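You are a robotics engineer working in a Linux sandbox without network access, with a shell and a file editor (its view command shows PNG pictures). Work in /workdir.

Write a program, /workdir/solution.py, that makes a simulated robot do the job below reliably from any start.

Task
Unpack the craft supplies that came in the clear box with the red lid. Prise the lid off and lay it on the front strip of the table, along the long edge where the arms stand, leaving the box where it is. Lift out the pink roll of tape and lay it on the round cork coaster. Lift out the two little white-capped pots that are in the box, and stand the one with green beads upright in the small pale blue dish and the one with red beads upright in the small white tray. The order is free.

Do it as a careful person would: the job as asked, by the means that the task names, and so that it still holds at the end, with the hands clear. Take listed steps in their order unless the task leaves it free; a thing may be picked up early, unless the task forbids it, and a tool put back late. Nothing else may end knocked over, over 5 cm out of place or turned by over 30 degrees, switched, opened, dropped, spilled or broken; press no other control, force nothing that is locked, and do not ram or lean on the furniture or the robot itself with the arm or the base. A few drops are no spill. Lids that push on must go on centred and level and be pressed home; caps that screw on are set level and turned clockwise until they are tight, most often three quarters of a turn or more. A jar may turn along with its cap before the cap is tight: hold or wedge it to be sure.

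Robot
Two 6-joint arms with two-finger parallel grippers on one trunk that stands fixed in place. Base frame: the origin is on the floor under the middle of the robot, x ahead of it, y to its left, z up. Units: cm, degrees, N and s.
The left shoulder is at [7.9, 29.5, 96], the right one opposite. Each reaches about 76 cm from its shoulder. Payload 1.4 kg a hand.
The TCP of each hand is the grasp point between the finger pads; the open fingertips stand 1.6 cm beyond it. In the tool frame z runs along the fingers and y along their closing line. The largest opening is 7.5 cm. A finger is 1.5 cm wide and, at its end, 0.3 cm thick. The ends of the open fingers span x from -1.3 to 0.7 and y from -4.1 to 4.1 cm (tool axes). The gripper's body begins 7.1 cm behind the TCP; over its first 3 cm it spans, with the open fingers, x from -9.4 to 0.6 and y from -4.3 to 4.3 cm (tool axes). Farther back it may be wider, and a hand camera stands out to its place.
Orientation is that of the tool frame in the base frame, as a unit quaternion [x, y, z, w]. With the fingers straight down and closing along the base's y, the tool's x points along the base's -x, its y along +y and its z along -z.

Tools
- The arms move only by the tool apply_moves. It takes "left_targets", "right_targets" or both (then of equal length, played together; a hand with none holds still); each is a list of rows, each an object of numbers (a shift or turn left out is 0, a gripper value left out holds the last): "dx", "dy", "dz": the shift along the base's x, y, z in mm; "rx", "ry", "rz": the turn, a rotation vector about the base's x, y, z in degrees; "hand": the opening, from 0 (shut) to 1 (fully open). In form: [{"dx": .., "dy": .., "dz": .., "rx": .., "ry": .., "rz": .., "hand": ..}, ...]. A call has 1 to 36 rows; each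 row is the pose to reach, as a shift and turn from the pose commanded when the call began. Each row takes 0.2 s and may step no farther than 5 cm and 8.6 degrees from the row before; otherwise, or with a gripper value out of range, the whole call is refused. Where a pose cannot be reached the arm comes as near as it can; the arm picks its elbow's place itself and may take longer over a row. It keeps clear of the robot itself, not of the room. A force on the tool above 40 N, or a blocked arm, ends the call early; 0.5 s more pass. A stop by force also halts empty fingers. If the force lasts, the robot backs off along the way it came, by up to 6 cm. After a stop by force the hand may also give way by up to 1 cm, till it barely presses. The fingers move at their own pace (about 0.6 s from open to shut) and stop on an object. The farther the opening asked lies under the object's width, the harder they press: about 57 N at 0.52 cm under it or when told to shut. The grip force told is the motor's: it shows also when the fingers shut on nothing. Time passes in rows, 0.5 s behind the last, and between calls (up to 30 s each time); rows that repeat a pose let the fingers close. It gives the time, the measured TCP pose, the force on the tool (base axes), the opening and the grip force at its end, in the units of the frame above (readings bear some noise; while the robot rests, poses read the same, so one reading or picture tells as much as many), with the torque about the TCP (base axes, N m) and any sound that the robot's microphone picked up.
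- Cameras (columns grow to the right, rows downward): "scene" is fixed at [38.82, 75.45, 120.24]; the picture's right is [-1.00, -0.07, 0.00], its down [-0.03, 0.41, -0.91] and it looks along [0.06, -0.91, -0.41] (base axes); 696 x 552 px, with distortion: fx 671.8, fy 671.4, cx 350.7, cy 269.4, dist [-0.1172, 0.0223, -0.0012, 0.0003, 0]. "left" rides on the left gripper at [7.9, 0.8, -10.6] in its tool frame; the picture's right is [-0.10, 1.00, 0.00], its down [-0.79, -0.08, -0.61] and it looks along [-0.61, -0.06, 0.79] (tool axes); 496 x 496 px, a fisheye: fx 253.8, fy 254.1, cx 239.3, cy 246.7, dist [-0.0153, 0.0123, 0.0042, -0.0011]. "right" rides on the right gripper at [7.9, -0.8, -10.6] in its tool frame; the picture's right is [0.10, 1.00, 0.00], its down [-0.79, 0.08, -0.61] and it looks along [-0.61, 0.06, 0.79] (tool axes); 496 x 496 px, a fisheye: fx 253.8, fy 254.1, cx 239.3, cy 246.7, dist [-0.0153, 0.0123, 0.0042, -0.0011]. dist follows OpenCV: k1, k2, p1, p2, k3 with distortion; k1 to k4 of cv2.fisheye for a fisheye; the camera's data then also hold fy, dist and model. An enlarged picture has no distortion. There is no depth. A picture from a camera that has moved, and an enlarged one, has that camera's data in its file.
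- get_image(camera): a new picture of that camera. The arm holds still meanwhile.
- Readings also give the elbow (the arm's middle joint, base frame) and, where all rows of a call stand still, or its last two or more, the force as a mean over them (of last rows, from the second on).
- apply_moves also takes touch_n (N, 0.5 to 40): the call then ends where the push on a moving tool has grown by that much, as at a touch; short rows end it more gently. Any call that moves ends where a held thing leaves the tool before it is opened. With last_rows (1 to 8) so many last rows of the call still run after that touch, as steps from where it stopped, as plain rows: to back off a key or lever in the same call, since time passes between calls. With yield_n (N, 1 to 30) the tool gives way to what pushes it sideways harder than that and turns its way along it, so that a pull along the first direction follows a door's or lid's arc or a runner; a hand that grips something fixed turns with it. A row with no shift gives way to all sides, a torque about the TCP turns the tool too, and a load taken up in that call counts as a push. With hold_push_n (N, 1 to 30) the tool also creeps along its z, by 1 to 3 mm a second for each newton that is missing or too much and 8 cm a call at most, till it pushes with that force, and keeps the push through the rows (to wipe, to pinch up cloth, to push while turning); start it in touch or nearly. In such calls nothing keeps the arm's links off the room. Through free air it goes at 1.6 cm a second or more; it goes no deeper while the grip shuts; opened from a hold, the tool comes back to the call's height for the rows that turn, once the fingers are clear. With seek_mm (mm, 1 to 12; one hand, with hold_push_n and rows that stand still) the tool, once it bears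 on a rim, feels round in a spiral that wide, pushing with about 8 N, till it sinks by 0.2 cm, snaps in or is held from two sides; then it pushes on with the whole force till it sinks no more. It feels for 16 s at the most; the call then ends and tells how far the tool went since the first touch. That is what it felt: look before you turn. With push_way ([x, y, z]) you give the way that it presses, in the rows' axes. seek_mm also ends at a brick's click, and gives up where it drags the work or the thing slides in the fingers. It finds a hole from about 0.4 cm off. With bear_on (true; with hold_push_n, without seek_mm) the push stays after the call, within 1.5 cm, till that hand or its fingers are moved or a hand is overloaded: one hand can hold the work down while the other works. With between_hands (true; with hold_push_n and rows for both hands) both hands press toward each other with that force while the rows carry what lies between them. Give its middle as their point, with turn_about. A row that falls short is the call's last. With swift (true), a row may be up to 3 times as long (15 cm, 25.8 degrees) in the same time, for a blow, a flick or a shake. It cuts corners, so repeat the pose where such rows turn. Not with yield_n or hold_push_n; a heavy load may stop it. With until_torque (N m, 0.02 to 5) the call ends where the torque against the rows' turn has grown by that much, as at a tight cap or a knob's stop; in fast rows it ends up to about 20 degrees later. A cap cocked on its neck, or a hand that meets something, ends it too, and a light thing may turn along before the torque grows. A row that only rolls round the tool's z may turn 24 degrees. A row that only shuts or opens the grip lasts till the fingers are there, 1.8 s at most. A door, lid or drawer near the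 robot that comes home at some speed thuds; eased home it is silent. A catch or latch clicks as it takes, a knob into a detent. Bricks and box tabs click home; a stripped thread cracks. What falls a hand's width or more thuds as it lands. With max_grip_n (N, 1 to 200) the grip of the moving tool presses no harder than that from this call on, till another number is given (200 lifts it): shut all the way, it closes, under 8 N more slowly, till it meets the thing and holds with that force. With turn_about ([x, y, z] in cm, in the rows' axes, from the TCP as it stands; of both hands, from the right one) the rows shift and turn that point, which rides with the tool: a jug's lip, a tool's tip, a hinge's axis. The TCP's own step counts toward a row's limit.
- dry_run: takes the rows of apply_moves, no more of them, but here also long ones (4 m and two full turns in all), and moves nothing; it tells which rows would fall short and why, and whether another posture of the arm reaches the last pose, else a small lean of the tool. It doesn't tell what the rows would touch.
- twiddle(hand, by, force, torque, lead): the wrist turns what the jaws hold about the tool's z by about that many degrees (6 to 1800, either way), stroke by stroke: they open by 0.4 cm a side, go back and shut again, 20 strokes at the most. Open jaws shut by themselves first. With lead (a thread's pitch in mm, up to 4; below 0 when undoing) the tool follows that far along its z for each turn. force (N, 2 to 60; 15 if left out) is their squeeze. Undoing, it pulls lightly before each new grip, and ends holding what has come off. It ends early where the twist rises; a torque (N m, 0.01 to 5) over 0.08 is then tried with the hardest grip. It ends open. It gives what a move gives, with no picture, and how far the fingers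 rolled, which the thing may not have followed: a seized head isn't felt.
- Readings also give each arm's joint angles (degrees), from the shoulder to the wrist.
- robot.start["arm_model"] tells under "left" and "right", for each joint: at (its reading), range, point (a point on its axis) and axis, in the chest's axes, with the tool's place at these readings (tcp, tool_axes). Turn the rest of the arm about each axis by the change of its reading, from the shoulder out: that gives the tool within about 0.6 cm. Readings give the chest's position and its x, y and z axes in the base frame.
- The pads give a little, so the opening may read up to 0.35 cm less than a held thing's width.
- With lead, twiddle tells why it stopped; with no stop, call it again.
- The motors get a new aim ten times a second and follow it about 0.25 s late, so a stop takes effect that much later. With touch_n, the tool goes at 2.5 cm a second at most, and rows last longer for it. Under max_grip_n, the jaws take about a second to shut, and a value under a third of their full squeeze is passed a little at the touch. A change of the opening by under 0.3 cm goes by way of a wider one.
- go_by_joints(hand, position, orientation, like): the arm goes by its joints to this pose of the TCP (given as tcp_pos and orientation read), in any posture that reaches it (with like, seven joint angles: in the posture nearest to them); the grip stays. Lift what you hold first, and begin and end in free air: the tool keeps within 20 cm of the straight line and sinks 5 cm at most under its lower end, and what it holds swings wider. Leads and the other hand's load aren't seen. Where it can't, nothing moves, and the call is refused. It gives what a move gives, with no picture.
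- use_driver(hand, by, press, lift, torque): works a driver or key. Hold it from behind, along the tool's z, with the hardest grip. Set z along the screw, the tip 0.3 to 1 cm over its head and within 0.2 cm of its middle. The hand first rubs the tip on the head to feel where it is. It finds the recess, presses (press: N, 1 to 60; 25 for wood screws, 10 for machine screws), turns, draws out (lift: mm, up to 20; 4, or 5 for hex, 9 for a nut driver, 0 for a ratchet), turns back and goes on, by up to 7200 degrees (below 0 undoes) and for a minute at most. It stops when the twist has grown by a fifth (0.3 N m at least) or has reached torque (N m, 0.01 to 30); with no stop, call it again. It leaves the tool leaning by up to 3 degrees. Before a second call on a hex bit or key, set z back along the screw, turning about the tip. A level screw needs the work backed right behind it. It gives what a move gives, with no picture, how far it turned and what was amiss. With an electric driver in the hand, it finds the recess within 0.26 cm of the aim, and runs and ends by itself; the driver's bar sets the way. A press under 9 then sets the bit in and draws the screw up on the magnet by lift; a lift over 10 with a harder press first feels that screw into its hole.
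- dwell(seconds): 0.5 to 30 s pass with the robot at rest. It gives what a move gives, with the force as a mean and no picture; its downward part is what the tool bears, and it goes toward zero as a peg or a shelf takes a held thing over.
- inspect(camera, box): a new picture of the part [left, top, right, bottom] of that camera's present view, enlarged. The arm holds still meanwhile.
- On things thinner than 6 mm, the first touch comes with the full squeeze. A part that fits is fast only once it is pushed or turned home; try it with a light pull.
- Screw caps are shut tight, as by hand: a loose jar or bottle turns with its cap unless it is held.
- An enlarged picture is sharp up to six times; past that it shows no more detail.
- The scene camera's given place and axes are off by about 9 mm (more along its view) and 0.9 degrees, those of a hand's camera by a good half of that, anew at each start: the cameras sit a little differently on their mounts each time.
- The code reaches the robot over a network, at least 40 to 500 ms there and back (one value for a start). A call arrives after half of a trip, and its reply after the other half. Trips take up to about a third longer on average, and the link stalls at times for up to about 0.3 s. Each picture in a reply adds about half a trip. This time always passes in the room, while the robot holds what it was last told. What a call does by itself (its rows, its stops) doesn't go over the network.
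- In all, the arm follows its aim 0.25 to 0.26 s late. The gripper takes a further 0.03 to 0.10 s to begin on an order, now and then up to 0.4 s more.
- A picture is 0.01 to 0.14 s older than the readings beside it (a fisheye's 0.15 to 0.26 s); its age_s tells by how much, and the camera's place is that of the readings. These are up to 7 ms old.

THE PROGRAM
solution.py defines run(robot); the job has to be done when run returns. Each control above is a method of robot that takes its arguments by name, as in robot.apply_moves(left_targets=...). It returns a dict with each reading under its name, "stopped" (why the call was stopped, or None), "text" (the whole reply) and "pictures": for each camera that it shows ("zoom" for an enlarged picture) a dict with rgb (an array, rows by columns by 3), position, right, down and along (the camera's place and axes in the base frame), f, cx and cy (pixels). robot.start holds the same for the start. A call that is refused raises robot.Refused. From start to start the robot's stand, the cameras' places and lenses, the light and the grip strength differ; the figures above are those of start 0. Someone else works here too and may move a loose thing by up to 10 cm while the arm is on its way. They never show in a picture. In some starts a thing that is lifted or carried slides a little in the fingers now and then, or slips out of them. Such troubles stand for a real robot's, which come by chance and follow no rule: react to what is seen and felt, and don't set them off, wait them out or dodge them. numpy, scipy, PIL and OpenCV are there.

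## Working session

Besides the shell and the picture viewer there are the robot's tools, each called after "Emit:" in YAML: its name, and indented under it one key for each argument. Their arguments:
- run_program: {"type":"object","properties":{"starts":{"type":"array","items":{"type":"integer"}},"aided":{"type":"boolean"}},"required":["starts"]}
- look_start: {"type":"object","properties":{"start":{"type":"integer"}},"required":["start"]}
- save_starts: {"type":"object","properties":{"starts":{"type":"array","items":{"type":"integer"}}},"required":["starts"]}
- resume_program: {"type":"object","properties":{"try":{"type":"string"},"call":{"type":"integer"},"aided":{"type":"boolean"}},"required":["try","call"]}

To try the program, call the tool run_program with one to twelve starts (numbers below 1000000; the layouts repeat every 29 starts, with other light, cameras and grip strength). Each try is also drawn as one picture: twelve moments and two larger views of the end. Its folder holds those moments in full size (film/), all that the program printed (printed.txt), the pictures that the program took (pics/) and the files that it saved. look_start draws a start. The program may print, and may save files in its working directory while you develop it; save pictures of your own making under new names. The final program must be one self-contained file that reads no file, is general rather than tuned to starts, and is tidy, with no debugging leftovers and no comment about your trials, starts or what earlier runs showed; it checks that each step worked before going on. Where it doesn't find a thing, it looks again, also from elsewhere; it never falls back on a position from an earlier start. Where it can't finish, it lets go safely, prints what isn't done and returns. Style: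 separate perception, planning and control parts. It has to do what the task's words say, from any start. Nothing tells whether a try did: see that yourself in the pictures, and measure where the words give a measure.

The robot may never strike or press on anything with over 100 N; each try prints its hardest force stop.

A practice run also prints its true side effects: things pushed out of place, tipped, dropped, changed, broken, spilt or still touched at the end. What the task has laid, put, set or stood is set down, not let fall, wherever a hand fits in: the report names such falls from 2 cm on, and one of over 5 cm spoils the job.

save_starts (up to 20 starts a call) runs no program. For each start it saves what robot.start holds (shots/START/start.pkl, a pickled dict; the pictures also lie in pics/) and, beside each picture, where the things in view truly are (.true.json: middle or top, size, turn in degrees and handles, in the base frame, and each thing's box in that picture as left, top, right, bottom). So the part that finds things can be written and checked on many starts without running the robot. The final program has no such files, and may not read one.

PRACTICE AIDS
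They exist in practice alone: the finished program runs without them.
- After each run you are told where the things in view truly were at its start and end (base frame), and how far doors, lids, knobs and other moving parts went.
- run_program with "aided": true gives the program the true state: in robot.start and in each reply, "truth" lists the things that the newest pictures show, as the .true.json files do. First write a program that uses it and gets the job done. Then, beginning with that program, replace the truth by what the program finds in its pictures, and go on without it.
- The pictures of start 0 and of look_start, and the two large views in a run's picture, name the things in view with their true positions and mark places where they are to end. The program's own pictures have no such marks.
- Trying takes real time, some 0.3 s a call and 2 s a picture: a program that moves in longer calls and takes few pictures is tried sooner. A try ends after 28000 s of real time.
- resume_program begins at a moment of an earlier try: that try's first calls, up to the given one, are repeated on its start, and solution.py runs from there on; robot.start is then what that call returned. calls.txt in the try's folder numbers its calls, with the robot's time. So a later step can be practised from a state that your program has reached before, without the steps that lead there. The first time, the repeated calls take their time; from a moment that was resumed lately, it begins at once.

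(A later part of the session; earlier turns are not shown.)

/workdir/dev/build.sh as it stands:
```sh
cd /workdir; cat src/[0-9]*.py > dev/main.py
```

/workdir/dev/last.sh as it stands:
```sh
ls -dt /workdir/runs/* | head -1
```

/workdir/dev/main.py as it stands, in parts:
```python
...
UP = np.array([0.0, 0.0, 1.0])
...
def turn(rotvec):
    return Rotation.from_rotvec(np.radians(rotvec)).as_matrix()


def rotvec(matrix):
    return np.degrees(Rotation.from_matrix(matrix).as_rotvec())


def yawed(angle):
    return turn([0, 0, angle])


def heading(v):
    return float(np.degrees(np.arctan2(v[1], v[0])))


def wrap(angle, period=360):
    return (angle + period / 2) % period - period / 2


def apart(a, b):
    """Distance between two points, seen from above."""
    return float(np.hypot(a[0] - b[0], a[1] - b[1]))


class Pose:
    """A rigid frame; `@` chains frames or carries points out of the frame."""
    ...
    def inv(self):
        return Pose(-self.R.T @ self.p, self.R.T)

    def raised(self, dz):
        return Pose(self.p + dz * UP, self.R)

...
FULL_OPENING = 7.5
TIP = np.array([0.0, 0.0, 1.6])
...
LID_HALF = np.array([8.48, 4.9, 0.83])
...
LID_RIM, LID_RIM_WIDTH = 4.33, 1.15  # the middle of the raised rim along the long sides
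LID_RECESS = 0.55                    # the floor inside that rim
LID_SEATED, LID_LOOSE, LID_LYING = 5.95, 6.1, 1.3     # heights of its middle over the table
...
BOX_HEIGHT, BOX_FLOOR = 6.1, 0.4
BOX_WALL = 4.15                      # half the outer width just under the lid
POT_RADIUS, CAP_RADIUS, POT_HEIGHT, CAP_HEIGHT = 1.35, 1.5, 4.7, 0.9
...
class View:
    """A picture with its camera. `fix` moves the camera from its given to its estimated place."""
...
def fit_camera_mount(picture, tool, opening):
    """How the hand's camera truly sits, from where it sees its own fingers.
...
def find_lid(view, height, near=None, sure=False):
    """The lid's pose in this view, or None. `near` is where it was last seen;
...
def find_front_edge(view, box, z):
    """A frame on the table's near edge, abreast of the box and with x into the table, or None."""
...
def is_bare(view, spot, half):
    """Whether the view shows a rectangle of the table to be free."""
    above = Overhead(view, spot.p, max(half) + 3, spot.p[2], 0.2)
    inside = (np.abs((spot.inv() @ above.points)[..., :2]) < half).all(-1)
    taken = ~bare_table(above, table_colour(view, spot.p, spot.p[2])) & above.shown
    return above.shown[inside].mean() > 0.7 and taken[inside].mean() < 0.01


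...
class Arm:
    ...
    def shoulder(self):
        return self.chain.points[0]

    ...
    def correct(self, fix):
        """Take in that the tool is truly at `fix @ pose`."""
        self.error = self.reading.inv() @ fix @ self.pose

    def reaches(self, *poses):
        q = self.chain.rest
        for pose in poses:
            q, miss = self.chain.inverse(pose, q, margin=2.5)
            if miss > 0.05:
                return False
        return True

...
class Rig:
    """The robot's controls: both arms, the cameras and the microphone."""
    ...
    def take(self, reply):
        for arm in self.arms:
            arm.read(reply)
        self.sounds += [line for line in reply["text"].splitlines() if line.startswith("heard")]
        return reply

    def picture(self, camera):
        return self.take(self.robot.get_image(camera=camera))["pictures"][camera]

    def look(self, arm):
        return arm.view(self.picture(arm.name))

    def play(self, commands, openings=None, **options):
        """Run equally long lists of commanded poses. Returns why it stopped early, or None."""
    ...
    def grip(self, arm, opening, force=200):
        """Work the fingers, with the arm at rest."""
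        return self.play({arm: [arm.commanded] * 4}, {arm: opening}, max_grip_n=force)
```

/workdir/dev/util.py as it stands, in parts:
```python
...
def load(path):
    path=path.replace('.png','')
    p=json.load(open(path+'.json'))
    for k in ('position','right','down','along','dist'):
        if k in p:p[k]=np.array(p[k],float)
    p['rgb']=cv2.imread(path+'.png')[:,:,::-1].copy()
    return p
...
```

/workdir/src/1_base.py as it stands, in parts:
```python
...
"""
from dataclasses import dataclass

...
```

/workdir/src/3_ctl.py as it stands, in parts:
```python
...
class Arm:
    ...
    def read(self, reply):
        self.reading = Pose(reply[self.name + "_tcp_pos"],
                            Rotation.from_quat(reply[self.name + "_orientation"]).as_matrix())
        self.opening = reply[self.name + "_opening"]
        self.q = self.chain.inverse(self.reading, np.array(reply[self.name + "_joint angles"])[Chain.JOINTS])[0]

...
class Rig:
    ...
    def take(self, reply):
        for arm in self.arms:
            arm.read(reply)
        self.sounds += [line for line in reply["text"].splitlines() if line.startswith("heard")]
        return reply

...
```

```bash
cd /workdir; cat > src/2c_things.py <<'E'


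def find_things(view, kind, near, radius, z):
    return []
E
cat > src/4_plan.py <<'E'


# ======================================================================================
# Planning
# ======================================================================================

FINGERS_DOWN = np.diag([-1.0, 1.0, -1.0])


def pointing(yaw, tilt):
    """Fingers down, leaning out by `tilt` toward `yaw`, and closing across that way."""
    return yawed(yaw) @ turn([0, -tilt, 0]) @ FINGERS_DOWN


def tool_at(point, axes, tool_point=TIP):
    return Pose(point - axes @ tool_point, axes)


def rest_pose(arm):
    return Pose(arm.shoulder * [1, 1, 0] + [22, 3 * arm.side, arm.shoulder[2] + 4], pointing(0, 0))


def lookout(arm, target, height, tilt=20, yaw=None):
    """A pose over the target from which the camera sees it clear of the fingers, or None."""
    outward = heading(target - arm.shoulder)
    for back in (0, 5, 10, 15):
        spot = target + height * UP - yawed(outward) @ [back, 0, 0]
        for lean in range(tilt, 50, 5):
            pose = tool_at(spot, pointing(outward / 2 if yaw is None else yaw, lean))
            if arm.reaches(pose):
                return pose
    return None


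PRISE_OPENING = 4.6


def lever_tip(arm):
    """The inner edge of the lower fingertip of a hand that comes from its side of the box."""
    return TIP + [0, arm.side * PRISE_OPENING / 2, 0]


def lever_pose(arm, lid, out, up, pitch):
    """That fingertip beside the lid's long side, `out` and `up` from the lid's middle."""
    axes = lid.R @ turn([-arm.side * (90 - pitch), 0, 0]) @ FINGERS_DOWN
    return tool_at(lid @ [0, arm.side * out, up], axes, lever_tip(arm))


@dataclass
class Grasp:
    arm: Arm
    hold: Pose           # the tool in the frame of the thing, turned by `yaw`
    yaw: float
    opening: float

    def at(self, point, yaw=None):
        return Pose(point, yawed(self.yaw if yaw is None else yaw)) @ self.hold


def plan_lid_grasp(arms, lid):
    """A pinch of the raised rim from above, on the arm's own side of the lid."""
    for tilt in range(0, 31, 5):
        for arm in sorted(arms, key=lambda arm: apart(arm.shoulder, lid.p)):
            hold = tool_at(np.array([0, arm.side * LID_RIM, LID_RECESS]), pointing(0, tilt))
            grasp = Grasp(arm, hold, wrap(lid.yaw, 180), 2.5)
            if arm.reaches(grasp.at(lid.p), grasp.at(lid.p).raised(5)):
                return grasp
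    return None


def lid_spots(edge, side):
    """Places for the lid on the front strip, lengthwise along the edge, nearest first."""
    return [edge @ Pose([LID_HALF[1] + 2.8, side * offset, 0], yawed(-90 * side)) for offset in (21, 25, 29, 33, 37)]


def gripper_points(arm, opening):
    """Points on the hull of the fingers, the gripper's body and the camera, in the tool frame."""
    points = [[x, side * (opening / 2 + thick), TIP[2] - d]
              for d in np.arange(0, 8.1, 0.5) for side in (1, -1) for thick in (0, 0.3 + 0.32 * d)
              for x in np.linspace(0.7, -0.5 - 0.72 * d, 3)]
    points += [[x, y, z] for x in (0.6, -4.4, -9.4) for y in np.linspace(-4.3, 4.3, 5) for z in (-7.1, -10)]
    points += [[7.9 + x, 0.8 * arm.side + y, -10.6 + z] for x in (-1.5, 1.5) for y in (-1.5, 1.5) for z in (-1.5, 1.5)]
    return np.array(points)


def room_to_box(points, box):
    """How far the points stay from the walls of the open box."""
    local = box.inv() @ points
    height = np.clip(local[:, 2] / BOX_HEIGHT, 0, 1)
    corner = np.abs(local[:, :2]) - np.c_[4.6 + 0.6 * height, 1.1 + 0.5 * height]
    outward = np.linalg.norm(np.maximum(corner, 0), axis=1) + np.minimum(corner.max(1), 0) - 2.4
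    sideways = np.maximum(-outward, outward - 0.5)
    return float(np.maximum(sideways, local[:, 2] - BOX_HEIGHT).min())


def room_to_cylinder(points, foot, radius, height):
    offset = points - foot
    return float(np.maximum(np.hypot(offset[:, 0], offset[:, 1]) - radius, offset[:, 2] - height).min())


def room(grasp, pose, box, cylinders):
    """The least clearance of the open hand at a pose and on its way up from there."""
    points = pose @ gripper_points(grasp.arm, grasp.opening)
    points = np.vstack([points + lift * UP for lift in (0, 1.5, 3)])
    return min([room_to_box(points, box)] + [room_to_cylinder(points, *cylinder) for cylinder in cylinders])


def plan_release(grasp, place, box, cylinders):
    """The hand's turn for setting the held thing down at a place, or None."""
    outward = heading(place - grasp.arm.shoulder)
    for yaw in sorted(outward + np.arange(-90, 91, 10), key=lambda yaw: abs(yaw - 0.8 * outward)):
        pose = grasp.at(place, yaw)
        if room(grasp, pose, box, cylinders) > 0.7 and grasp.arm.reaches(pose, pose.raised(5)):
            return yaw
    return None


def plan_grasp(arms, kind, foot, place, box, cylinders):
    """The grasp with most room that also lets the same hand set the thing down at its place.

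    A pot is taken by its cap. The open fingers don't fit round the tape in the box,
    so it is taken by its wall, with one finger in the hole.
    """
    options = []
    for arm in arms:
        outward = heading(foot - arm.shoulder)
        for yaw in wrap(box.yaw, 15) + np.arange(-105, 106, 15):
            for tilt in range(15, 46, 5):
                if kind == "tape":
                    holds = [tool_at(np.array([0, side * 1.55, 0.35]), pointing(0, tilt)) for side in (1, -1)]
                else:
                    holds = [tool_at((POT_HEIGHT - CAP_HEIGHT / 2) * UP, pointing(0, tilt), np.array([-0.7, 0, 0]))]
                for hold in holds:
                    grasp = Grasp(arm, hold, yaw, 2.5 if kind == "tape" else 4.2)
                    free = min(room(grasp, grasp.at(foot), box, cylinders), 0.8)
                    options.append((free - 0.012 * tilt - 0.001 * abs(yaw - outward), grasp))
    options.sort(key=lambda option: -option[0])
    hopeless = set()
    for _, grasp in options:
        key, pose = (grasp.arm, tuple(grasp.hold.p)), grasp.at(foot)
        if key not in hopeless and grasp.arm.reaches(pose, pose.raised(7)):
            if plan_release(grasp, place, box, cylinders) is not None:
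                return grasp
            hopeless.add(key)
    return None
E
cat > src/5_job.py <<'E'


# ======================================================================================
# The job
# ======================================================================================

class Trouble(Exception):
    """A step did not work."""


class Job:
    def __init__(self, robot):
        self.rig = Rig(robot)
        self.arms = self.rig.arms
        self.table = None
        self.box = None

    def note(self, *a):
        pass

    def move(self, arm, goal, **options):
        stopped = self.rig.move({arm: goal}, **options)
        if stopped:
            raise Trouble(stopped)

    def travel(self, arm, goal, step=3.0, opening=None, exact=False):
        """Up, over the things on the table, and down."""
        safe = self.table + 10.5
        if apart(arm.pose.p, goal.p) > 2.5:
            if arm.pose.p[2] < safe - 1:
                self.move(arm, arm.pose.raised(safe - arm.pose.p[2]), step=min(step, 2))
            if goal.p[2] < safe - 1:
                self.move(arm, goal.raised(safe - goal.p[2]), step=step, opening=opening)
        self.move(arm, goal, step=step, opening=opening, exact=exact)

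    def make_way(self, arm):
        for other in self.arms:
            if other is not arm and apart(other.pose.p, rest_pose(other).p) > 4:
                self.travel(other, rest_pose(other))

    def feel_down(self, arm, goal, depths):
        """Sink past the goal till something bears the hand; then stop pressing."""
        for depth in depths:
            self.rig.move({arm: goal.raised(-depth)}, step=0.4, touching=True)
            borne = arm.pose.p[2] > goal.p[2] - depth + 0.25
            self.note("feel", depth, arm.pose.p - goal.p, borne)
            if borne:
                break
        return borne

    # ---- The lid ----
    def begin(self):
        start = self.rig.robot.start["pictures"]
        views = [View(start["scene"])]
        for arm in self.arms:
            arm.mount, error = fit_camera_mount(start[arm.name], arm.pose, arm.opening)
            self.note("mount", arm.mount.p, error)
            views.append(arm.view(start[arm.name]))
        lids = [lid for lid in (find_lid(view, 80) for view in views) if lid]
        self.table = float(np.median([lid.p[2] for lid in lids])) - LID_SEATED
        self.lid = Pose(np.median([lid.p for lid in lids], axis=0), yawed(lids[-1].yaw))

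    def see_lid(self, arm, height, sure=False):
        view = self.rig.look(arm)
        lid = find_lid(view, self.table + height, self.lid, sure)
        if lid is None:
            raise Trouble("lid not seen")
        level = turn(np.degrees(np.cross(lid.R[:, 2], UP)))
        fix = Pose(arm.pose.p - level @ arm.pose.p, level)
        fix = fix.raised(self.table + height - (fix @ lid).p[2])
        arm.correct(fix)
        view.pose = fix @ view.pose
        self.lid = Pose((fix @ lid).p, yawed(wrap((fix @ lid).yaw, 180)))
        self.note("lid", arm.name, self.lid.p, round(self.lid.yaw, 1), "fix", rotvec(level), fix.p[2] - (arm.pose.p - level @ arm.pose.p)[2])
        return self.lid, view

    def prise(self, push):
        lids = dict.fromkeys(self.arms, self.lid)

        def poses(out, up, pitch):
            return {arm: lever_pose(arm, lids[arm], out, up, pitch) for arm in self.arms}

        def press(forces, pitches):
            commands = {}
            for arm in self.arms:
                inward = lids[arm].R @ [0, -arm.side, 0]
                commands[arm] = arm.commands([lever_pose(arm, lids[arm], BOX_WALL, -0.9, pitch) for pitch in pitches],
                                             [(force * inward, lever_tip(arm)) for force in forces])
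            r = self.rig.play(commands)
            self.note("press", pitches[-1], r, *[lids[arm].inv() @ (arm.pose @ lever_tip(arm)) for arm in self.arms], self.rig.sounds)
            return r

        self.rig.move(poses(10, 8, 10), opening=PRISE_OPENING)
        for out, up, sure in ((8, 3.2, False), (6.5, 1.2, True)):
            self.rig.move(poses(out, up, 10))
            for arm in self.arms:
                lids[arm] = self.see_lid(arm, LID_SEATED, sure)[0]
        self.rig.move(poses(5.6, -1.5, 10), exact=True)
        self.rig.move(poses(4.5, -1.5, 10), step=0.4)
        self.rig.move(poses(4.3, -0.85, 10), step=0.3, touching=True)
        self.rig.sounds.clear()
        press(np.linspace(0, push, 7)[1:], [10] * 6)
        for pitch in (22, 34, 44):
            if press([push] * 8, np.linspace(pitch - 12, pitch, 9)[1:]) or any("pop" in s for s in self.rig.sounds):
                break
        press(np.linspace(push, 0, 7)[1:], [pitch] * 6)
        self.rig.move(poses(6.5, -1.1, pitch), step=0.5)
        self.rig.move(poses(10, 8, 45))
        return any("pop" in s for s in self.rig.sounds)

    def lay_lid(self):
        grasp = plan_lid_grasp(self.arms, self.lid)
        arm = grasp.arm
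        for other in self.arms:
            if other is not arm:
                self.travel(other, rest_pose(other))
        self.travel(arm, grasp.at(self.lid.p).raised(5), opening=grasp.opening)
        lid, view = self.see_lid(arm, LID_LOOSE)
        edge = find_front_edge(view, lid.p, self.table)
        self.note("edge", edge and (edge.p - lid.p, edge.yaw))
        spots = lid_spots(edge, arm.side)
        self.note("bare", [is_bare(view, spot, LID_HALF[:2] + 1.5) for spot in spots])
        spot = spots[0]
        self.box = Pose([*lid.p[:2], self.table], lid.R)
        self.move(arm, grasp.at(lid.p, lid.yaw).raised(1.5), exact=True)
        lid, view = self.see_lid(arm, LID_LOOSE, True)
        self.move(arm, grasp.at(lid.p, lid.yaw).raised(0.9), exact=True)
        self.feel_down(arm, grasp.at(lid.p, lid.yaw), (0.35,))
        self.rig.grip(arm, 0)
        self.note("lid grip", arm.opening, self.rig.sounds)
        self.move(arm, grasp.at(lid.p, lid.yaw).raised(2.8), step=0.4)
        self.note("lid up", arm.opening, self.rig.sounds)
        self.move(arm, grasp.at(lid @ [0, 13 * arm.side, 2.8], lid.yaw), step=1.5)
        self.move(arm, grasp.at(spot.p + 3.5 * UP, spot.yaw), step=1.5)
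        self.rig.look(arm)
        self.move(arm, grasp.at(spot.p + 2.3 * UP, spot.yaw), step=1)
        self.feel_down(arm, grasp.at(spot.p + LID_LYING * UP, spot.yaw), (0.5, 1.0))
        self.rig.move({arm: arm.pose}, touching=True)
        self.rig.grip(arm, grasp.opening)
        self.move(arm, arm.pose.raised(7), step=1.5)
        self.rig.look(arm)

    # ---- The things ----
    def spot(self, arm, name):
        raise NotImplementedError

    def transfer(self, name, place_name, kind):
        foot, place = self.spot(None, name), self.spot(None, place_name)
        grasp = plan_grasp(self.arms, kind, foot, place, self.box, self.cylinders(name))
        arm = grasp.arm
        self.note("grasp", name, arm.name, round(grasp.yaw), round(np.degrees(np.arccos(-grasp.hold.R[2, 2]))), round(room(grasp, grasp.at(foot), self.box, self.cylinders(name)), 2))
        self.make_way(arm)
        low = 7.2 if kind == "tape" else 3.8
        self.travel(arm, grasp.at(foot).raised(low + 4), opening=grasp.opening)
        foot = self.spot(arm, name)
        self.move(arm, grasp.at(foot).raised(low), exact=True)
        foot = self.spot(arm, name)
        self.move(arm, grasp.at(foot), step=0.8, exact=True)
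        self.rig.look(arm)
        self.rig.grip(arm, 0, 25)
        self.note("grip", arm.opening)
        self.move(arm, grasp.at(foot).raised(7.3), step=1)
        self.rig.look(arm)
        yaw = plan_release(grasp, place, self.box, self.cylinders(name))
        self.move(arm, grasp.at(place, yaw).raised(7.3), step=2)
        place = self.spot(arm, place_name)
        self.move(arm, grasp.at(place, yaw).raised(3), step=1.5, exact=True)
        place = self.spot(arm, place_name)
        self.move(arm, grasp.at(place, yaw).raised(1.2), step=1, exact=True)
        self.feel_down(arm, grasp.at(place, yaw), (0.6, 1.2))
        self.rig.move({arm: arm.pose}, touching=True)
        self.rig.grip(arm, grasp.opening + (kind == "pot") * 0.6)
        self.move(arm, arm.pose.raised(7), step=1.5)
        self.rig.look(arm)

    def run(self):
        self.begin()
        for push in (23, 27, 30):
            if self.prise(push):
                break
        self.lay_lid()
        for arm, offset, height in ((self.arms[0], [0, 0, 0], 15), (self.arms[0], [16, 4, 0], 20), (self.arms[1], [14, -8, 0], 20)):
            self.make_way(arm)
            self.travel(arm, lookout(arm, self.box.p + offset, height), opening=FULL_OPENING)
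            self.rig.look(arm)
        self.transfer("green", "dish", "pot")
        self.transfer("red", "tray", "pot")
        self.transfer("tape", "coaster", "tape")
        self.make_way(None)
E
sh dev/build.sh
cat > dev/aided.py <<'E'
import main,pickle,traceback
from main import *
np.set_printoptions(precision=2,suppress=True,linewidth=200)
NAMES=dict(green='pot of green drills',red='pot of red drills',tape='roll of washi tape',dish='small glazed dish',tray='white drill tray',coaster='round cork coaster')
class Logged:
    """records views and truth"""
    def hook(s,robot):
        s.truth={t['name']:t for t in robot.start.get('truth') or []};s.log=[];s.lines=[]
        rig=s.rig;take=rig.take;look=rig.look
        def take2(r):
            for t in r.get('truth') or []:s.truth[t['name']]=t
            ex=[l for l in r['text'].split('\n') if l and not l.startswith(('left_','right_','time','chest','left joints allow','right joints allow','heard: pop'))]
            if (ex and not r.get('pictures')) or r['stopped']:s.note('TXT',r['time'],r['stopped'],ex)
            return take(r)
        def look2(arm):
            pic=rig.picture(arm.name);v=arm.view(pic)
            s.log.append(dict(cam=arm.name,png=cv2.imencode('.png',pic['rgb'])[1],pic={k:x for k,x in pic.items() if k!='rgb'},pose=(v.pose.p,v.pose.R),tool=(arm.pose.p,arm.pose.R),read=(arm.reading.p,arm.reading.R),opening=arm.opening,truth=dict(s.truth),table=s.table,box=s.box and (s.box.p,s.box.R),line=len(s.lines)))
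            return v
        rig.take=take2;rig.look=look2
    def note(s,*a):
        s.lines.append(' '.join('%.2f'%x if isinstance(x,float) else str(x) for x in a))
    def dump(s):
        pickle.dump(s.log,open('views.pkl','wb'));open('notes.txt','w').write('\n'.join(s.lines)+'\n')
class Aided(Logged,Job):
    def spot(s,arm,name):
        if arm:s.rig.look(arm)
        t=s.truth[NAMES[name]];z=dict(dish=.38,tray=.25,coaster=.5).get(name,t['foot_top_z'][0]-74)
        return np.r_[np.array(t['centre'][:2])+s.off,s.table+z]
    def lay_lid(s):
        b=np.array(s.truth['food box']['centre'][:2]);super().lay_lid();s.off=np.zeros(2);s.note('box err',s.box.p[:2]-b,s.table);s.box.p[:2]=b
    def cylinders(s,name):
        return [(s.spot(None,n),*((2.15,1.5) if n=='tape' else (1.5,4.7))) for n in('green','red','tape') if n!=name and NAMES[n] in s.truth]
def run(robot):
    j=Aided(robot);j.hook(robot)
    try:j.run()
    except Exception:print(traceback.format_exc()[-600:])
    j.dump()
E
cat > solution.py <<'E'
import sys;sys.path.insert(0,'/workdir/dev')
from aided import run
E
df -h /workdir | tail -1
```

```text
/dev/vda        252G  1.6G   80G   2% /
```

Emit:
run_program:
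  starts: [0]
  aided: true

```text
start 0: the program ran to its end; ended at 5 s after 3 calls; force stops 0; side effects: none; picture: runs/016_start0/film.png
truly, at the start (base frame, cm): food box middle [46.0, 7.0, 77.0], turned 0.0 degrees; roll of washi tape middle [41.5, 7.0, 75.1], turned -90.0 degrees; round cork coaster middle [58.0, -5.0, 74.2], turned -90.0 degrees; pot of green drills middle [46.2, 7.0, 76.6], turned -90.0 degrees; small glazed dish middle [60.2, 7.2, 74.8], turned -90.0 degrees; pot of red drills middle [50.8, 7.0, 76.6], turned -90.0 degrees; white drill tray middle [62.0, 18.5, 74.5], turned -96.0 degrees; lid middle [46.0, 7.0, 79.9], turned 0.0 degrees; pink drill pen middle [57.0, 17.5, 74.6], turned -87.0 degrees; multi-placer of the pink drill pen middle [57.3, 11.5, 74.4], turned -87.0 degrees; lid of the clear wax pot middle [59.8, 29.0, 75.4], turned -90.0 degrees; piece of pink wax middle [59.8, 29.0, 74.8], turned -40.0 degrees; clear wax pot middle [59.8, 29.0, 74.7], turned -90.0 degrees; lid of the clear wax pot middle [61.5, 33.5, 75.4], turned -90.0 degrees; piece of pink wax middle [61.5, 33.5, 74.8], turned -65.0 degrees; clear wax pot middle [61.5, 33.5, 74.7], turned -90.0 degrees
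truly, at the end (base frame, cm): food box middle [46.0, 7.0, 77.0], turned 0.0 degrees; roll of washi tape middle [41.5, 7.0, 75.1], turned -90.0 degrees; round cork coaster middle [58.0, -5.0, 74.2], turned -90.0 degrees; pot of green drills middle [46.2, 7.0, 76.6], turned -90.0 degrees; pot of red drills middle [50.8, 7.0, 76.6], turned -90.0 degrees; white drill tray middle [62.0, 18.5, 74.5], turned -96.0 degrees; lid middle [46.0, 7.0, 79.9], turned 0.0 degrees; pink drill pen middle [57.0, 17.5, 74.6], turned -87.0 degrees; lid of the clear wax pot middle [59.8, 29.0, 75.4], turned -90.0 degrees; piece of pink wax middle [59.8, 29.0, 74.8], turned -40.0 degrees; clear wax pot middle [59.8, 29.0, 74.7], turned -90.0 degrees; lid of the clear wax pot middle [61.5, 33.5, 75.4], turned -90.0 degrees; piece of pink wax middle [61.5, 33.5, 74.8], turned -65.0 degrees; clear wax pot middle [61.5, 33.5, 74.7], turned -90.0 degrees; blue drill pen middle [58.5, -25.0, 74.6], turned -102.0 degrees; long drawstring middle [68.8, 35.9, 74.7]
d.py", line 16, in look2
    pic=rig.picture(arm.name);v=arm.view(pic)
  File "/workdir/dev/main.py", line 541, in picture
    return self.take(self.robot.get_image(camera=camera))["pictures"][camera]
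           ~~~~~~~~~^^^^^^^^^^^^^^^^^^^^^^^^^^^^^^^^^^^^^
  File "/workdir/dev/aided.py", line 14, in take2
    return take(r)
  File "/workdir/dev/main.py", line 536, in take
    arm.read(reply)
    ~~~~~~~~^^^^^^^
  File "/workdir/dev/main.py", line 466, in read
    self.reading = Pose(reply[self.name + "_tcp_pos"],
                        ~~~~~^^^^^^^^^^^^^^^^^^^^^^^^
KeyError: 'left_tcp_pos'
```

```bash
cd /workdir; python3 - <<'E'
s=open('src/3_ctl.py').read()
s=s.replace("""        for arm in self.arms:
            arm.read(reply)
        self.sounds""","""        for arm in self.arms:
            if arm.name + "_tcp_pos" in reply:
                arm.read(reply)
        self.sounds""")
open('src/3_ctl.py','w').write(s)
s=open('dev/aided.py').read()
s=s.replace("            return take(r)\n","            if r.get('pictures') and not s.log:s.note(list(r),r['text'])\n            return take(r)\n")
open('dev/aided.py','w').write(s)
E
sh dev/build.sh
```

```text
(no output)
```

Emit:
run_program:
  starts: [0]
  aided: true

```text
start 0: the program ran to its end; ended at 27 s after 19 calls; force stops 0; side effects: none; picture: runs/017_start0/film.png
truly, at the start (base frame, cm): food box middle [46.0, 7.0, 77.0], turned 0.0 degrees; roll of washi tape middle [41.5, 7.0, 75.1], turned -90.0 degrees; round cork coaster middle [58.0, -5.0, 74.2], turned -90.0 degrees; pot of green drills middle [46.2, 7.0, 76.6], turned -90.0 degrees; small glazed dish middle [60.2, 7.2, 74.8], turned -90.0 degrees; pot of red drills middle [50.8, 7.0, 76.6], turned -90.0 degrees; white drill tray middle [62.0, 18.5, 74.5], turned -96.0 degrees; lid middle [46.0, 7.0, 79.9], turned 0.0 degrees; pink drill pen middle [57.0, 17.5, 74.6], turned -87.0 degrees; multi-placer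 of the pink drill pen middle [57.3, 11.5, 74.4], turned -87.0 degrees; lid of the clear wax pot middle [59.8, 29.0, 75.4], turned -90.0 degrees; piece of pink wax middle [59.8, 29.0, 74.8], turned -40.0 degrees; clear wax pot middle [59.8, 29.0, 74.7], turned -90.0 degrees; lid of the clear wax pot middle [61.5, 33.5, 75.4], turned -90.0 degrees; piece of pink wax middle [61.5, 33.5, 74.8], turned -65.0 degrees; clear wax pot middle [61.5, 33.5, 74.7], turned -90.0 degrees
truly, at the end (base frame, cm): food box middle [46.2, 6.9, 77.0], turned -1.0 degrees; roll of washi tape middle [41.7, 7.0, 75.1], turned -91.0 degrees; round cork coaster middle [58.0, -5.0, 74.2], turned -90.0 degrees; pot of green drills middle [46.4, 6.9, 76.6], turned -91.0 degrees; small glazed dish middle [60.2, 7.2, 74.8], turned -90.0 degrees; pot of red drills middle [51.0, 6.9, 76.6], turned -90.0 degrees; white drill tray middle [62.0, 18.5, 74.5], turned -96.0 degrees; lid middle [46.2, 6.9, 80.1], turned 0.0 degrees; multi-placer of the pink drill pen middle [57.3, 11.5, 74.4], turned -87.0 degrees; pink drill pen middle [57.0, 17.5, 74.6], turned -87.0 degrees; lid of the clear wax pot middle [59.8, 29.0, 75.4], turned -90.0 degrees; piece of pink wax middle [59.8, 29.0, 74.8], turned -40.0 degrees; clear wax pot middle [59.8, 29.0, 74.7], turned -90.0 degrees; lid of the clear wax pot middle [61.5, 33.5, 75.4], turned -90.0 degrees; piece of pink wax middle [61.5, 33.5, 74.8], turned -65.0 degrees; clear wax pot middle [61.5, 33.5, 74.7], turned -90.0 degrees
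th['food box']['centre'][:2]);super().lay_lid();s.off=np.zeros(2);s.note('box err',s.box.p[:2]-b,s.table);s.box.p[:2]=b
                                                  ~~~~~~~~~~~~~~~^^
  File "/workdir/dev/main.py", line 861, in lay_lid
    spots = lid_spots(edge, arm.side)
  File "/workdir/dev/main.py", line 668, in lid_spots
    return [edge @ Pose([LID_HALF[1] + 2.8, side * offset, 0], yawed(-90 * side)) for offset in (21, 25, 29, 33, 37)]
            ~~~~~^~~~~~~~~~~~~~~~~~~~~~~~~~~~~~~~~~~~~~~~~~~~~~~~~~~~~~~~~~~~~~~~
TypeError: unsupported operand type(s) for @: 'NoneType' and 'Pose'
```

```bash
cd /workdir; d=$(sh dev/last.sh); cut -c1-400 $d/notes.txt; python3 - $d <<'E'
import sys;sys.path[:0]=['dev']
from aided import *
for v in pickle.load(open(sys.argv[1]+'/views.pkl','rb'))[:14]:
    rd=Pose(*v['read']);w=View(dict(v['pic'],rgb=np.zeros((2,2,3))),rd.inv());print(v['cam'],w.pose.p,rotvec(w.pose.R),end=' | ')
E
```

```text
mount [ 0.39 -0.71  0.82] 0.12
mount [-0.51  0.22  0.48] 0.13
['stopped', 'text', 'taken', 'truth', 'pictures'] taken
lid left [46.    6.37 79.51] -0.10 fix [1.54 1.78 0.  ] -0.23
lid right [45.42  6.57 79.51] 0.50 fix [-2.06 -1.28  0.  ] -1.18
lid left [46.08  6.44 79.51] -0.20 fix [0.11 0.69 0.  ] -0.36
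lid right [45.36  6.41 79.51] 1.10 fix [0.43 0.05 0.  ] -0.10
press 10 None [-0.3   3.98 -0.93] [-0.38 -3.77 -1.14] ['heard: pop']
press 22.00 None [ 0.11  3.97 -0.94] [ 0.14 -3.69 -0.89] ['heard: pop']
press 22 None [ 0.23  4.58 -1.24] [ 0.31 -4.33 -1.19] ['heard: pop']
lid left [46.35  7.3  79.66] -0.70 fix [-0.54 -1.81  0.  ] 0.01
edge None
left [  8.03   0.75 -10.74] [-28.38 -31.31  91.68] | right [  8.04  -0.78 -10.63] [-30.57 -27.82  81.1 ] | left [  7.99   0.74 -10.72] [-28.18 -31.59  91.92] | right [  8.04  -0.77 -10.66] [-30.53 -27.8   81.02] | left [  8.     0.78 -10.7 ] [-28.29 -31.4   91.84] | 
```

```bash
cd /workdir; python3 - <<'E'
s=open('src/5_job.py').read()
a=s.index("        grasp = plan_lid_grasp");b=s.index("        spot = spots[0]")
s=s[:a]+"""        self.rig.move({arm: tool_at(self.lid.p + [-9, 13 * arm.side, 10], pointing(0, 5)) for arm in self.arms})
        grasp = plan_lid_grasp(self.arms, self.lid)
        arm = grasp.arm
        for other in sorted(self.arms, key=lambda a: a is arm):
            lid, view = self.see_lid(other, LID_LOOSE)
        edge = find_front_edge(view, lid.p, self.table)
        self.note("edge", edge and (edge.p - lid.p, edge.yaw))
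        spots = lid_spots(edge, arm.side)
        self.note("bare", [is_bare(view, spot, LID_HALF[:2] + 1.5) for spot in spots])
        self.make_way(arm)
        self.travel(arm, grasp.at(self.lid.p).raised(5), opening=grasp.opening)
        lid, view = self.see_lid(arm, LID_LOOSE)
"""+s[b:]
open('src/5_job.py','w').write(s)
s=open('dev/aided.py').read()
s=s.replace("            if r.get('pictures') and not s.log:s.note(list(r),r['text'])\n","")
open('dev/aided.py','w').write(s)
E
sh dev/build.sh
```

```text
(no output)
```

Emit:
run_program:
  starts: [0]
  aided: true

```text
start 0: the program ran to its end; ended at 82 s after 56 calls; force stops 2, the hardest at 43 N; side effects: kit box was pushed out of place; kit box/cap is still touched; picture: runs/018_start0/film.png
truly, at the start (base frame, cm): food box middle [46.0, 7.0, 77.0], turned 0.0 degrees; roll of washi tape middle [41.5, 7.0, 75.1], turned -90.0 degrees; round cork coaster middle [58.0, -5.0, 74.2], turned -90.0 degrees; pot of green drills middle [46.2, 7.0, 76.6], turned -90.0 degrees; small glazed dish middle [60.2, 7.2, 74.8], turned -90.0 degrees; pot of red drills middle [50.8, 7.0, 76.6], turned -90.0 degrees; white drill tray middle [62.0, 18.5, 74.5], turned -96.0 degrees; lid middle [46.0, 7.0, 79.9], turned 0.0 degrees; pink drill pen middle [57.0, 17.5, 74.6], turned -87.0 degrees; multi-placer of the pink drill pen middle [57.3, 11.5, 74.4], turned -87.0 degrees; lid of the clear wax pot middle [59.8, 29.0, 75.4], turned -90.0 degrees; piece of pink wax middle [59.8, 29.0, 74.8], turned -40.0 degrees; clear wax pot middle [59.8, 29.0, 74.7], turned -90.0 degrees; lid of the clear wax pot middle [61.5, 33.5, 75.4], turned -90.0 degrees; piece of pink wax middle [61.5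, 33.5, 74.8], turned -65.0 degrees; clear wax pot middle [61.5, 33.5, 74.7], turned -90.0 degrees
truly, at the end (base frame, cm): food box middle [40.2, 26.4, 77.0], turned -90.0 degrees; roll of washi tape middle [40.2, 30.9, 75.1], turned -180.0 degrees; round cork coaster middle [58.0, -5.0, 74.2], turned -90.0 degrees; small glazed dish middle [60.2, 7.2, 74.8], turned -90.0 degrees; pot of red drills middle [40.4, 21.6, 76.6], turned -180.0 degrees; white drill tray middle [62.0, 18.5, 74.5], turned -96.0 degrees; lid middle [40.2, 26.4, 79.9], turned -90.0 degrees; pink drill pen middle [57.0, 17.5, 74.6], turned -87.0 degrees; lid of the clear wax pot middle [59.8, 29.0, 75.4], turned -90.0 degrees; piece of pink wax middle [59.8, 29.0, 74.8], turned -40.0 degrees; clear wax pot middle [59.8, 29.0, 74.7], turned -90.0 degrees; lid of the clear wax pot middle [61.5, 33.5, 75.4], turned -90.0 degrees; piece of pink wax middle [61.5, 33.5, 74.8], turned -65.0 degrees; clear wax pot middle [61.5, 33.5, 74.7], turned -90.0 degrees; multi-placer of the pink drill pen middle [57.3, 11.5, 74.4], turned -87.0 degrees; cream drawstring pouch middle [64.8, 42.8, 75.3]
truly, parts that move: upper arm of the tweezers turns from 0 (shut) to 3 (open) degrees: -0 at the start, -0 to -0 on the way, -0 at the end
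", line 35, in run
    try:j.run()
        ~~~~~^^
  File "/workdir/dev/main.py", line 927, in run
    self.transfer("green", "dish", "pot")
    ~~~~~~~~~~~~~^^^^^^^^^^^^^^^^^^^^^^^^
  File "/workdir/dev/main.py", line 899, in transfer
    self.move(arm, grasp.at(foot), step=0.8, exact=True)
    ~~~~~~~~~^^^^^^^^^^^^^^^^^^^^^^^^^^^^^^^^^^^^^^^^^^^
  File "/workdir/dev/main.py", line 764, in move
    raise Trouble(stopped)
main.Trouble: stopped in row 7 (left hand): the force on the tool passed its limit at 43 N (the readings are from after the stop); the commanded pose is now the measured one
```

```bash
cd /workdir; d=$(sh dev/last.sh); cut -c1-300 $d/notes.txt
```

```text
mount [ 0.39 -0.71  0.82] 0.12
mount [-0.51  0.22  0.48] 0.13
lid left [46.08  6.42 79.51] -0.10 fix [1.47 1.91 0.  ] -0.32
lid right [45.2   6.42 79.51] -0.10 fix [-1.83 -1.32  0.  ] -1.27
lid left [46.14  6.33 79.51] 0.10 fix [0.28 0.42 0.  ] -0.28
lid right [45.35  6.43 79.51] 0.80 fix [0.27 0.18 0.  ] -0.01
press 10 None [-0.28  3.96 -1.11] [-0.24 -3.87 -1.1 ] []
press 22.00 None [ 0.06  4.   -1.01] [ 0.27 -3.79 -0.88] ['heard: pop']
press 22 None [ 0.15  4.6  -1.21] [ 0.4  -4.4  -1.19] ['heard: pop']
TXT 20.00 None ['heard: snap']
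lid right [46.55  5.72 79.66] -2.80 fix [-0.97 -0.64  0.  ] 0.01
lid left [46.63  7.14 79.66] -1.20 fix [-0.68 -1.82  0.  ] 0.29
edge (array([-16.7,   0. ,  -6.1]), 0.0)
bare [np.True_, np.True_, np.True_, np.True_, np.True_]
lid left [46.24  7.08 79.66] -1.50 fix [-0.82  0.04  0.  ] -0.23
lid left [46.24  7.15 79.66] -1.50 fix [-0.07  0.23  0.  ] -0.13
feel 0.35 [ 0.05 -0.06  0.08] True
lid grip 1.08 ['heard: pop', 'heard: snap']
lid up 1.08 ['heard: pop', 'heard: snap']
TXT 50.30 stopped in row 11 (left hand): the force on the tool passed its limit at 41 N (the readings are from after the stop); the commanded pose is now the measured one ['stops so far: 1, the hardest at 41 N', 'stopped in row 11 (left hand): the force on the tool passed its limit at 41 N (the read
feel 0.50 [ 0.09 -0.48  4.68] True
TXT 51.10 None ['stops so far: 1, the hardest at 41 N']
TXT 52.60 None ['stops so far: 1, the hardest at 41 N']
TXT 54.30 None ['stops so far: 1, the hardest at 41 N']
box err [-0.06  0.18] 73.56
TXT 57.80 None ['stops so far: 1, the hardest at 41 N']
TXT 60.00 None ['stops so far: 1, the hardest at 41 N']
TXT 63.70 None ['stops so far: 1, the hardest at 41 N']
TXT 67.50 None ['stops so far: 1, the hardest at 41 N']
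grasp green left -46 25 0.79
TXT 72.30 None ['stops so far: 1, the hardest at 41 N']
TXT 74.80 None ['stops so far: 1, the hardest at 41 N']
TXT 76.10 None ['stops so far: 1, the hardest at 41 N']
TXT 77.00 None ['stops so far: 1, the hardest at 41 N']
TXT 77.80 None ['stops so far: 1, the hardest at 41 N']
TXT 80.00 None ['stops so far: 1, the hardest at 41 N']
TXT 82.10 stopped in row 7 (left hand): the force on the tool passed its limit at 43 N (the readings are from after the stop); the commanded pose is now the measured one ['stops so far: 2, the hardest at 43 N', 'stopped in row 7 (left hand): the force on the tool passed its limit at 43 N (the readin
```

```bash
cd /workdir; d=$(sh dev/last.sh); sed -n 8,20p $d/calls.txt | tr '\n' ';'; sed -i "s/'heard: pop'))\]/'heard: pop','stops so far','stopped'))]/" dev/aided.py; ls $d/film
```

```text
8 8.6 s apply_moves;9 9.4 s apply_moves;10 10.7 s apply_moves;11 12.1 s apply_moves;12 14.0 s apply_moves;13 16.5 s apply_moves;14 18.4 s apply_moves;15 20.0 s apply_moves;16 21.5 s apply_moves;17 23.8 s apply_moves;18 24.0 s get_image;19 24.3 s get_image;20 27.3 s apply_moves;00_0s.png
01_5s.png
02_16s.png
03_22s.png
04_27s.png
05_32s.png
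06_46s.png
07_51s.png
08_58s.png
09_64s.png
10_78s.png
11_82s.png
```

```bash
cd /workdir; python3 - <<'E'
s=open('src/5_job.py').read()
a=s.index("        for pitch in (22, 34, 44):");b=s.index("    def lay_lid")
s=s[:a]+"""        pitch = 42
        press([push] * 22, np.linspace(10, pitch, 23)[1:])
        press(np.linspace(push, 0, 7)[1:], [pitch] * 6)
        self.rig.move(poses(6.5, -1.0, pitch), step=0.3)
        self.rig.move(poses(10, 8, 45))
        return self.lid_is_loose()

    def lid_is_loose(self):
        return [sound for sound in self.rig.sounds if sound in ("pop", "snap")][-1:] == ["pop"]

"""+s[b:]
s=s.replace("        self.rig.sounds.clear()\n","")
open('src/5_job.py','w').write(s)
s=open('src/3_ctl.py').read()
s=s.replace("""        self.sounds += [line for line in reply["text"].splitlines() if line.startswith("heard")]
""","""        for line in reply["text"].splitlines():
            if line.startswith("heard"):
                self.sounds += re.findall(r"[a-z]+", line)[1:]
""")
open('src/3_ctl.py','w').write(s)
s=open('src/1_base.py').read()
s=s.replace("from dataclasses","import re\nfrom dataclasses")
open('src/1_base.py','w').write(s)
E
sh dev/build.sh
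```

```text
(no output)
```

Emit:
run_program:
  starts: [0,1]
  aided: true

```text
start 0: the program ran to its end; ended at 171 s after 125 calls; force stops 0; side effects: kit box was pushed out of place; picture: runs/019_start0/film.png
truly, at the start (base frame, cm): food box middle [46.0, 7.0, 77.0], turned 0.0 degrees; roll of washi tape middle [41.5, 7.0, 75.1], turned -90.0 degrees; round cork coaster middle [58.0, -5.0, 74.2], turned -90.0 degrees; pot of green drills middle [46.2, 7.0, 76.6], turned -90.0 degrees; small glazed dish middle [60.2, 7.2, 74.8], turned -90.0 degrees; pot of red drills middle [50.8, 7.0, 76.6], turned -90.0 degrees; white drill tray middle [62.0, 18.5, 74.5], turned -96.0 degrees; lid middle [46.0, 7.0, 79.9], turned 0.0 degrees; pink drill pen middle [57.0, 17.5, 74.6], turned -87.0 degrees; multi-placer of the pink drill pen middle [57.3, 11.5, 74.4], turned -87.0 degrees; lid of the clear wax pot middle [59.8, 29.0, 75.4], turned -90.0 degrees; piece of pink wax middle [59.8, 29.0, 74.8], turned -40.0 degrees; clear wax pot middle [59.8, 29.0, 74.7], turned -90.0 degrees; lid of the clear wax pot middle [61.5, 33.5, 75.4], turned -90.0 degrees; piece of pink wax middle [61.5, 33.5, 74.8], turned -65.0 degrees; clear wax pot middle [61.5, 33.5, 74.7], turned -90.0 degrees
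truly, at the end (base frame, cm): food box middle [50.2, 1.1, 77.0], turned 11.0 degrees; roll of washi tape middle [45.6, 0.8, 75.1], turned -80.0 degrees; round cork coaster middle [58.1, -5.0, 74.2], turned -90.0 degrees; pot of green drills middle [60.5, 6.9, 76.6], turned -111.0 degrees; small glazed dish middle [60.2, 7.2, 74.8], turned -90.0 degrees; pot of red drills middle [62.1, 18.1, 76.5], turned -104.0 degrees; white drill tray middle [62.0, 18.5, 74.5], turned -96.0 degrees; lid middle [37.0, 28.7, 75.3], turned -90.0 degrees; multi-placer of the blue drill pen middle [57.2, -30.9, 74.4], turned -102.0 degrees; blue drill pen middle [58.5, -25.0, 74.6], turned -102.0 degrees; lid of the clear wax pot middle [59.8, 29.0, 75.4], turned -90.0 degrees; blue flat-backed gem middle [59.1, -37.0, 74.4], turned -90.0 degrees; piece of pink wax middle [59.8, 29.0, 74.8], turned -40.0 degrees; clear wax pot middle [59.8, 29.0, 74.7], turned -90.0 degrees; yellow flat-backed gem middle [59.4, -39.7, 74.4], turned -90.0 degrees; green drill tray middle [60.0, -37.0, 74.5], turned -82.0 degrees
truly, parts that move: upper arm of the tweezers turns from 0 (shut) to 3 (open) degrees: -0 at the start, -0 to -0 on the way, -0 at the end

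start 1: the program ran to its end; ended at 161 s after 98 calls; force stops 1, the hardest at 40 N; side effects: kit box is still touched; picture: runs/019_start1/film.png
truly, at the start (base frame, cm): food box middle [36.0, -3.0, 77.0], turned 0.0 degrees; roll of washi tape middle [31.5, -3.0, 75.1], turned -90.0 degrees; round cork coaster middle [48.0, -15.0, 74.2], turned -90.0 degrees; pot of green drills middle [36.2, -3.0, 76.6], turned -90.0 degrees; small glazed dish middle [50.2, -2.8, 74.8], turned -90.0 degrees; pot of red drills middle [40.8, -3.0, 76.6], turned -90.0 degrees; white drill tray middle [52.0, 8.5, 74.5], turned -96.0 degrees; lid middle [36.0, -3.0, 79.9], turned 0.0 degrees; pink drill pen middle [47.0, 7.5, 74.6], turned -87.0 degrees; lid of the clear wax pot middle [49.8, 19.0, 75.4], turned -90.0 degrees; piece of pink wax middle [49.8, 19.0, 74.8], turned -40.0 degrees; clear wax pot middle [49.8, 19.0, 74.7], turned -90.0 degrees; multi-placer of the pink drill pen middle [47.3, 1.5, 74.4], turned -87.0 degrees; lid of the clear wax pot middle [51.5, 23.5, 75.4], turned -90.0 degrees; piece of pink wax middle [51.5, 23.5, 74.8], turned -65.0 degrees; clear wax pot middle [51.5, 23.5, 74.7], turned -90.0 degrees
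truly, at the end (base frame, cm): food box middle [37.2, -3.6, 77.0], turned 1.0 degrees; roll of washi tape middle [32.7, -4.1, 75.1], turned -89.0 degrees; round cork coaster middle [48.0, -15.0, 74.2], turned -90.0 degrees; pot of green drills middle [50.3, -2.9, 76.6], turned -67.0 degrees; small glazed dish middle [50.2, -2.8, 74.8], turned -90.0 degrees; pot of red drills middle [52.8, 8.0, 76.5], turned -103.0 degrees; white drill tray middle [52.1, 8.5, 74.5], turned -96.0 degrees; multi-placer of the pink drill pen middle [47.3, 1.5, 74.4], turned -87.0 degrees; lid of the pot of green drills middle [50.3, -2.9, 78.7], turned -67.0 degrees; pink drill pen middle [47.0, 7.5, 74.6], turned -87.0 degrees; lid middle [26.6, -24.2, 75.3], turned 88.0 degrees; lid of the pot of red drills middle [52.8, 8.0, 78.6], turned -103.0 degrees; lid of the clear wax pot middle [49.8, 19.0, 75.4], turned -90.0 degrees; piece of pink wax middle [49.8, 19.0, 74.8], turned -40.0 degrees; clear wax pot middle [49.8, 19.0, 74.7], turned -90.0 degrees; lid of the clear wax pot middle [51.5, 23.5, 75.4], turned -90.0 degrees
truly, parts that move: upper arm of the tweezers turns from 0 (shut) to 3 (open) degrees: -0 at the start, -0 to -0 on the way, -0 at the end
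 35, in run
    try:j.run()
        ~~~~~^^
  File "/workdir/dev/main.py", line 933, in run
    self.transfer("tape", "coaster", "tape")
    ~~~~~~~~~~~~~^^^^^^^^^^^^^^^^^^^^^^^^^^^
  File "/workdir/dev/main.py", line 903, in transfer
    self.move(arm, grasp.at(foot), step=0.8, exact=True)
    ~~~~~~~~~^^^^^^^^^^^^^^^^^^^^^^^^^^^^^^^^^^^^^^^^^^^
  File "/workdir/dev/main.py", line 767, in move
    raise Trouble(stopped)
main.Trouble: stopped in row 3 (right hand): the force on the tool passed its limit at 40 N (the readings are from after the stop); the commanded pose is now the measured one
```

```bash
cd /workdir; for d in runs/019*; do echo $d; grep -v '^lid [lr]\|^mount' $d/notes.txt | cut -c1-250; done
```

```text
runs/019_start0
press 10 None [-0.12  4.   -1.23] [-0.26 -3.81 -1.01] []
press 42.00 None [ 0.29  4.21 -1.07] [ 0.73 -3.48 -0.75] ['pop']
press 42 None [ 0.1   4.78 -1.39] [ 0.44 -4.37 -1.22] ['pop']
edge (array([-16.5,   0. ,  -6.1]), 0.0)
bare [np.True_, np.True_, np.True_, np.True_, np.True_]
feel 0.35 [0.09 0.01 0.15] True
lid grip 1.08 ['pop']
lid up 1.08 ['pop']
feel 0.50 [-0.04  0.14  0.16] True
box err [-0.11  0.18] 73.56
grasp green left 0 25 0.32
grip 2.95
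feel 0.60 [ 0.21 -0.11 -0.25] True
grasp red left 0 20 0.33
grip 2.98
feel 0.60 [ 0.13 -0.02 -0.12] True
grasp tape right 105 20 0.55
grip 0.07
feel 0.60 [0.45 0.12 0.27] True
runs/019_start1
press 10 None [ 0.01  4.12 -1.2 ] [ 0.3  -4.07 -0.88] []
press 42.00 None [ 1.19  3.85 -1.01] [ 1.66 -4.2  -1.03] ['pop']
press 42 None [ 0.04  4.59 -1.29] [ 0.16 -4.73 -1.37] ['pop']
edge (array([-16.5 ,   0.29,  -6.1 ]), -1.0)
bare [np.True_, np.True_, np.True_, np.True_, np.True_]
feel 0.35 [0.04 0.04 0.11] True
lid grip 1.05 ['pop']
lid up 1.05 ['pop']
feel 0.50 [ 0.02 -0.12  0.12] True
box err [0.07 0.33] 73.40
grasp green right -1 15 0.38
grip 2.92
feel 0.60 [ 0.16  0.2  -0.03] True
grasp red left -1 15 0.37
grip 2.92
feel 0.60 [ 0.   -0.06 -0.27] True
grasp tape right 89 15 1.18
TXT 160.70 stopped in row 3 (right hand): the force on the tool passed its limit at 40 N (the readings are from after the stop); the commanded pose is now the measured one []
```

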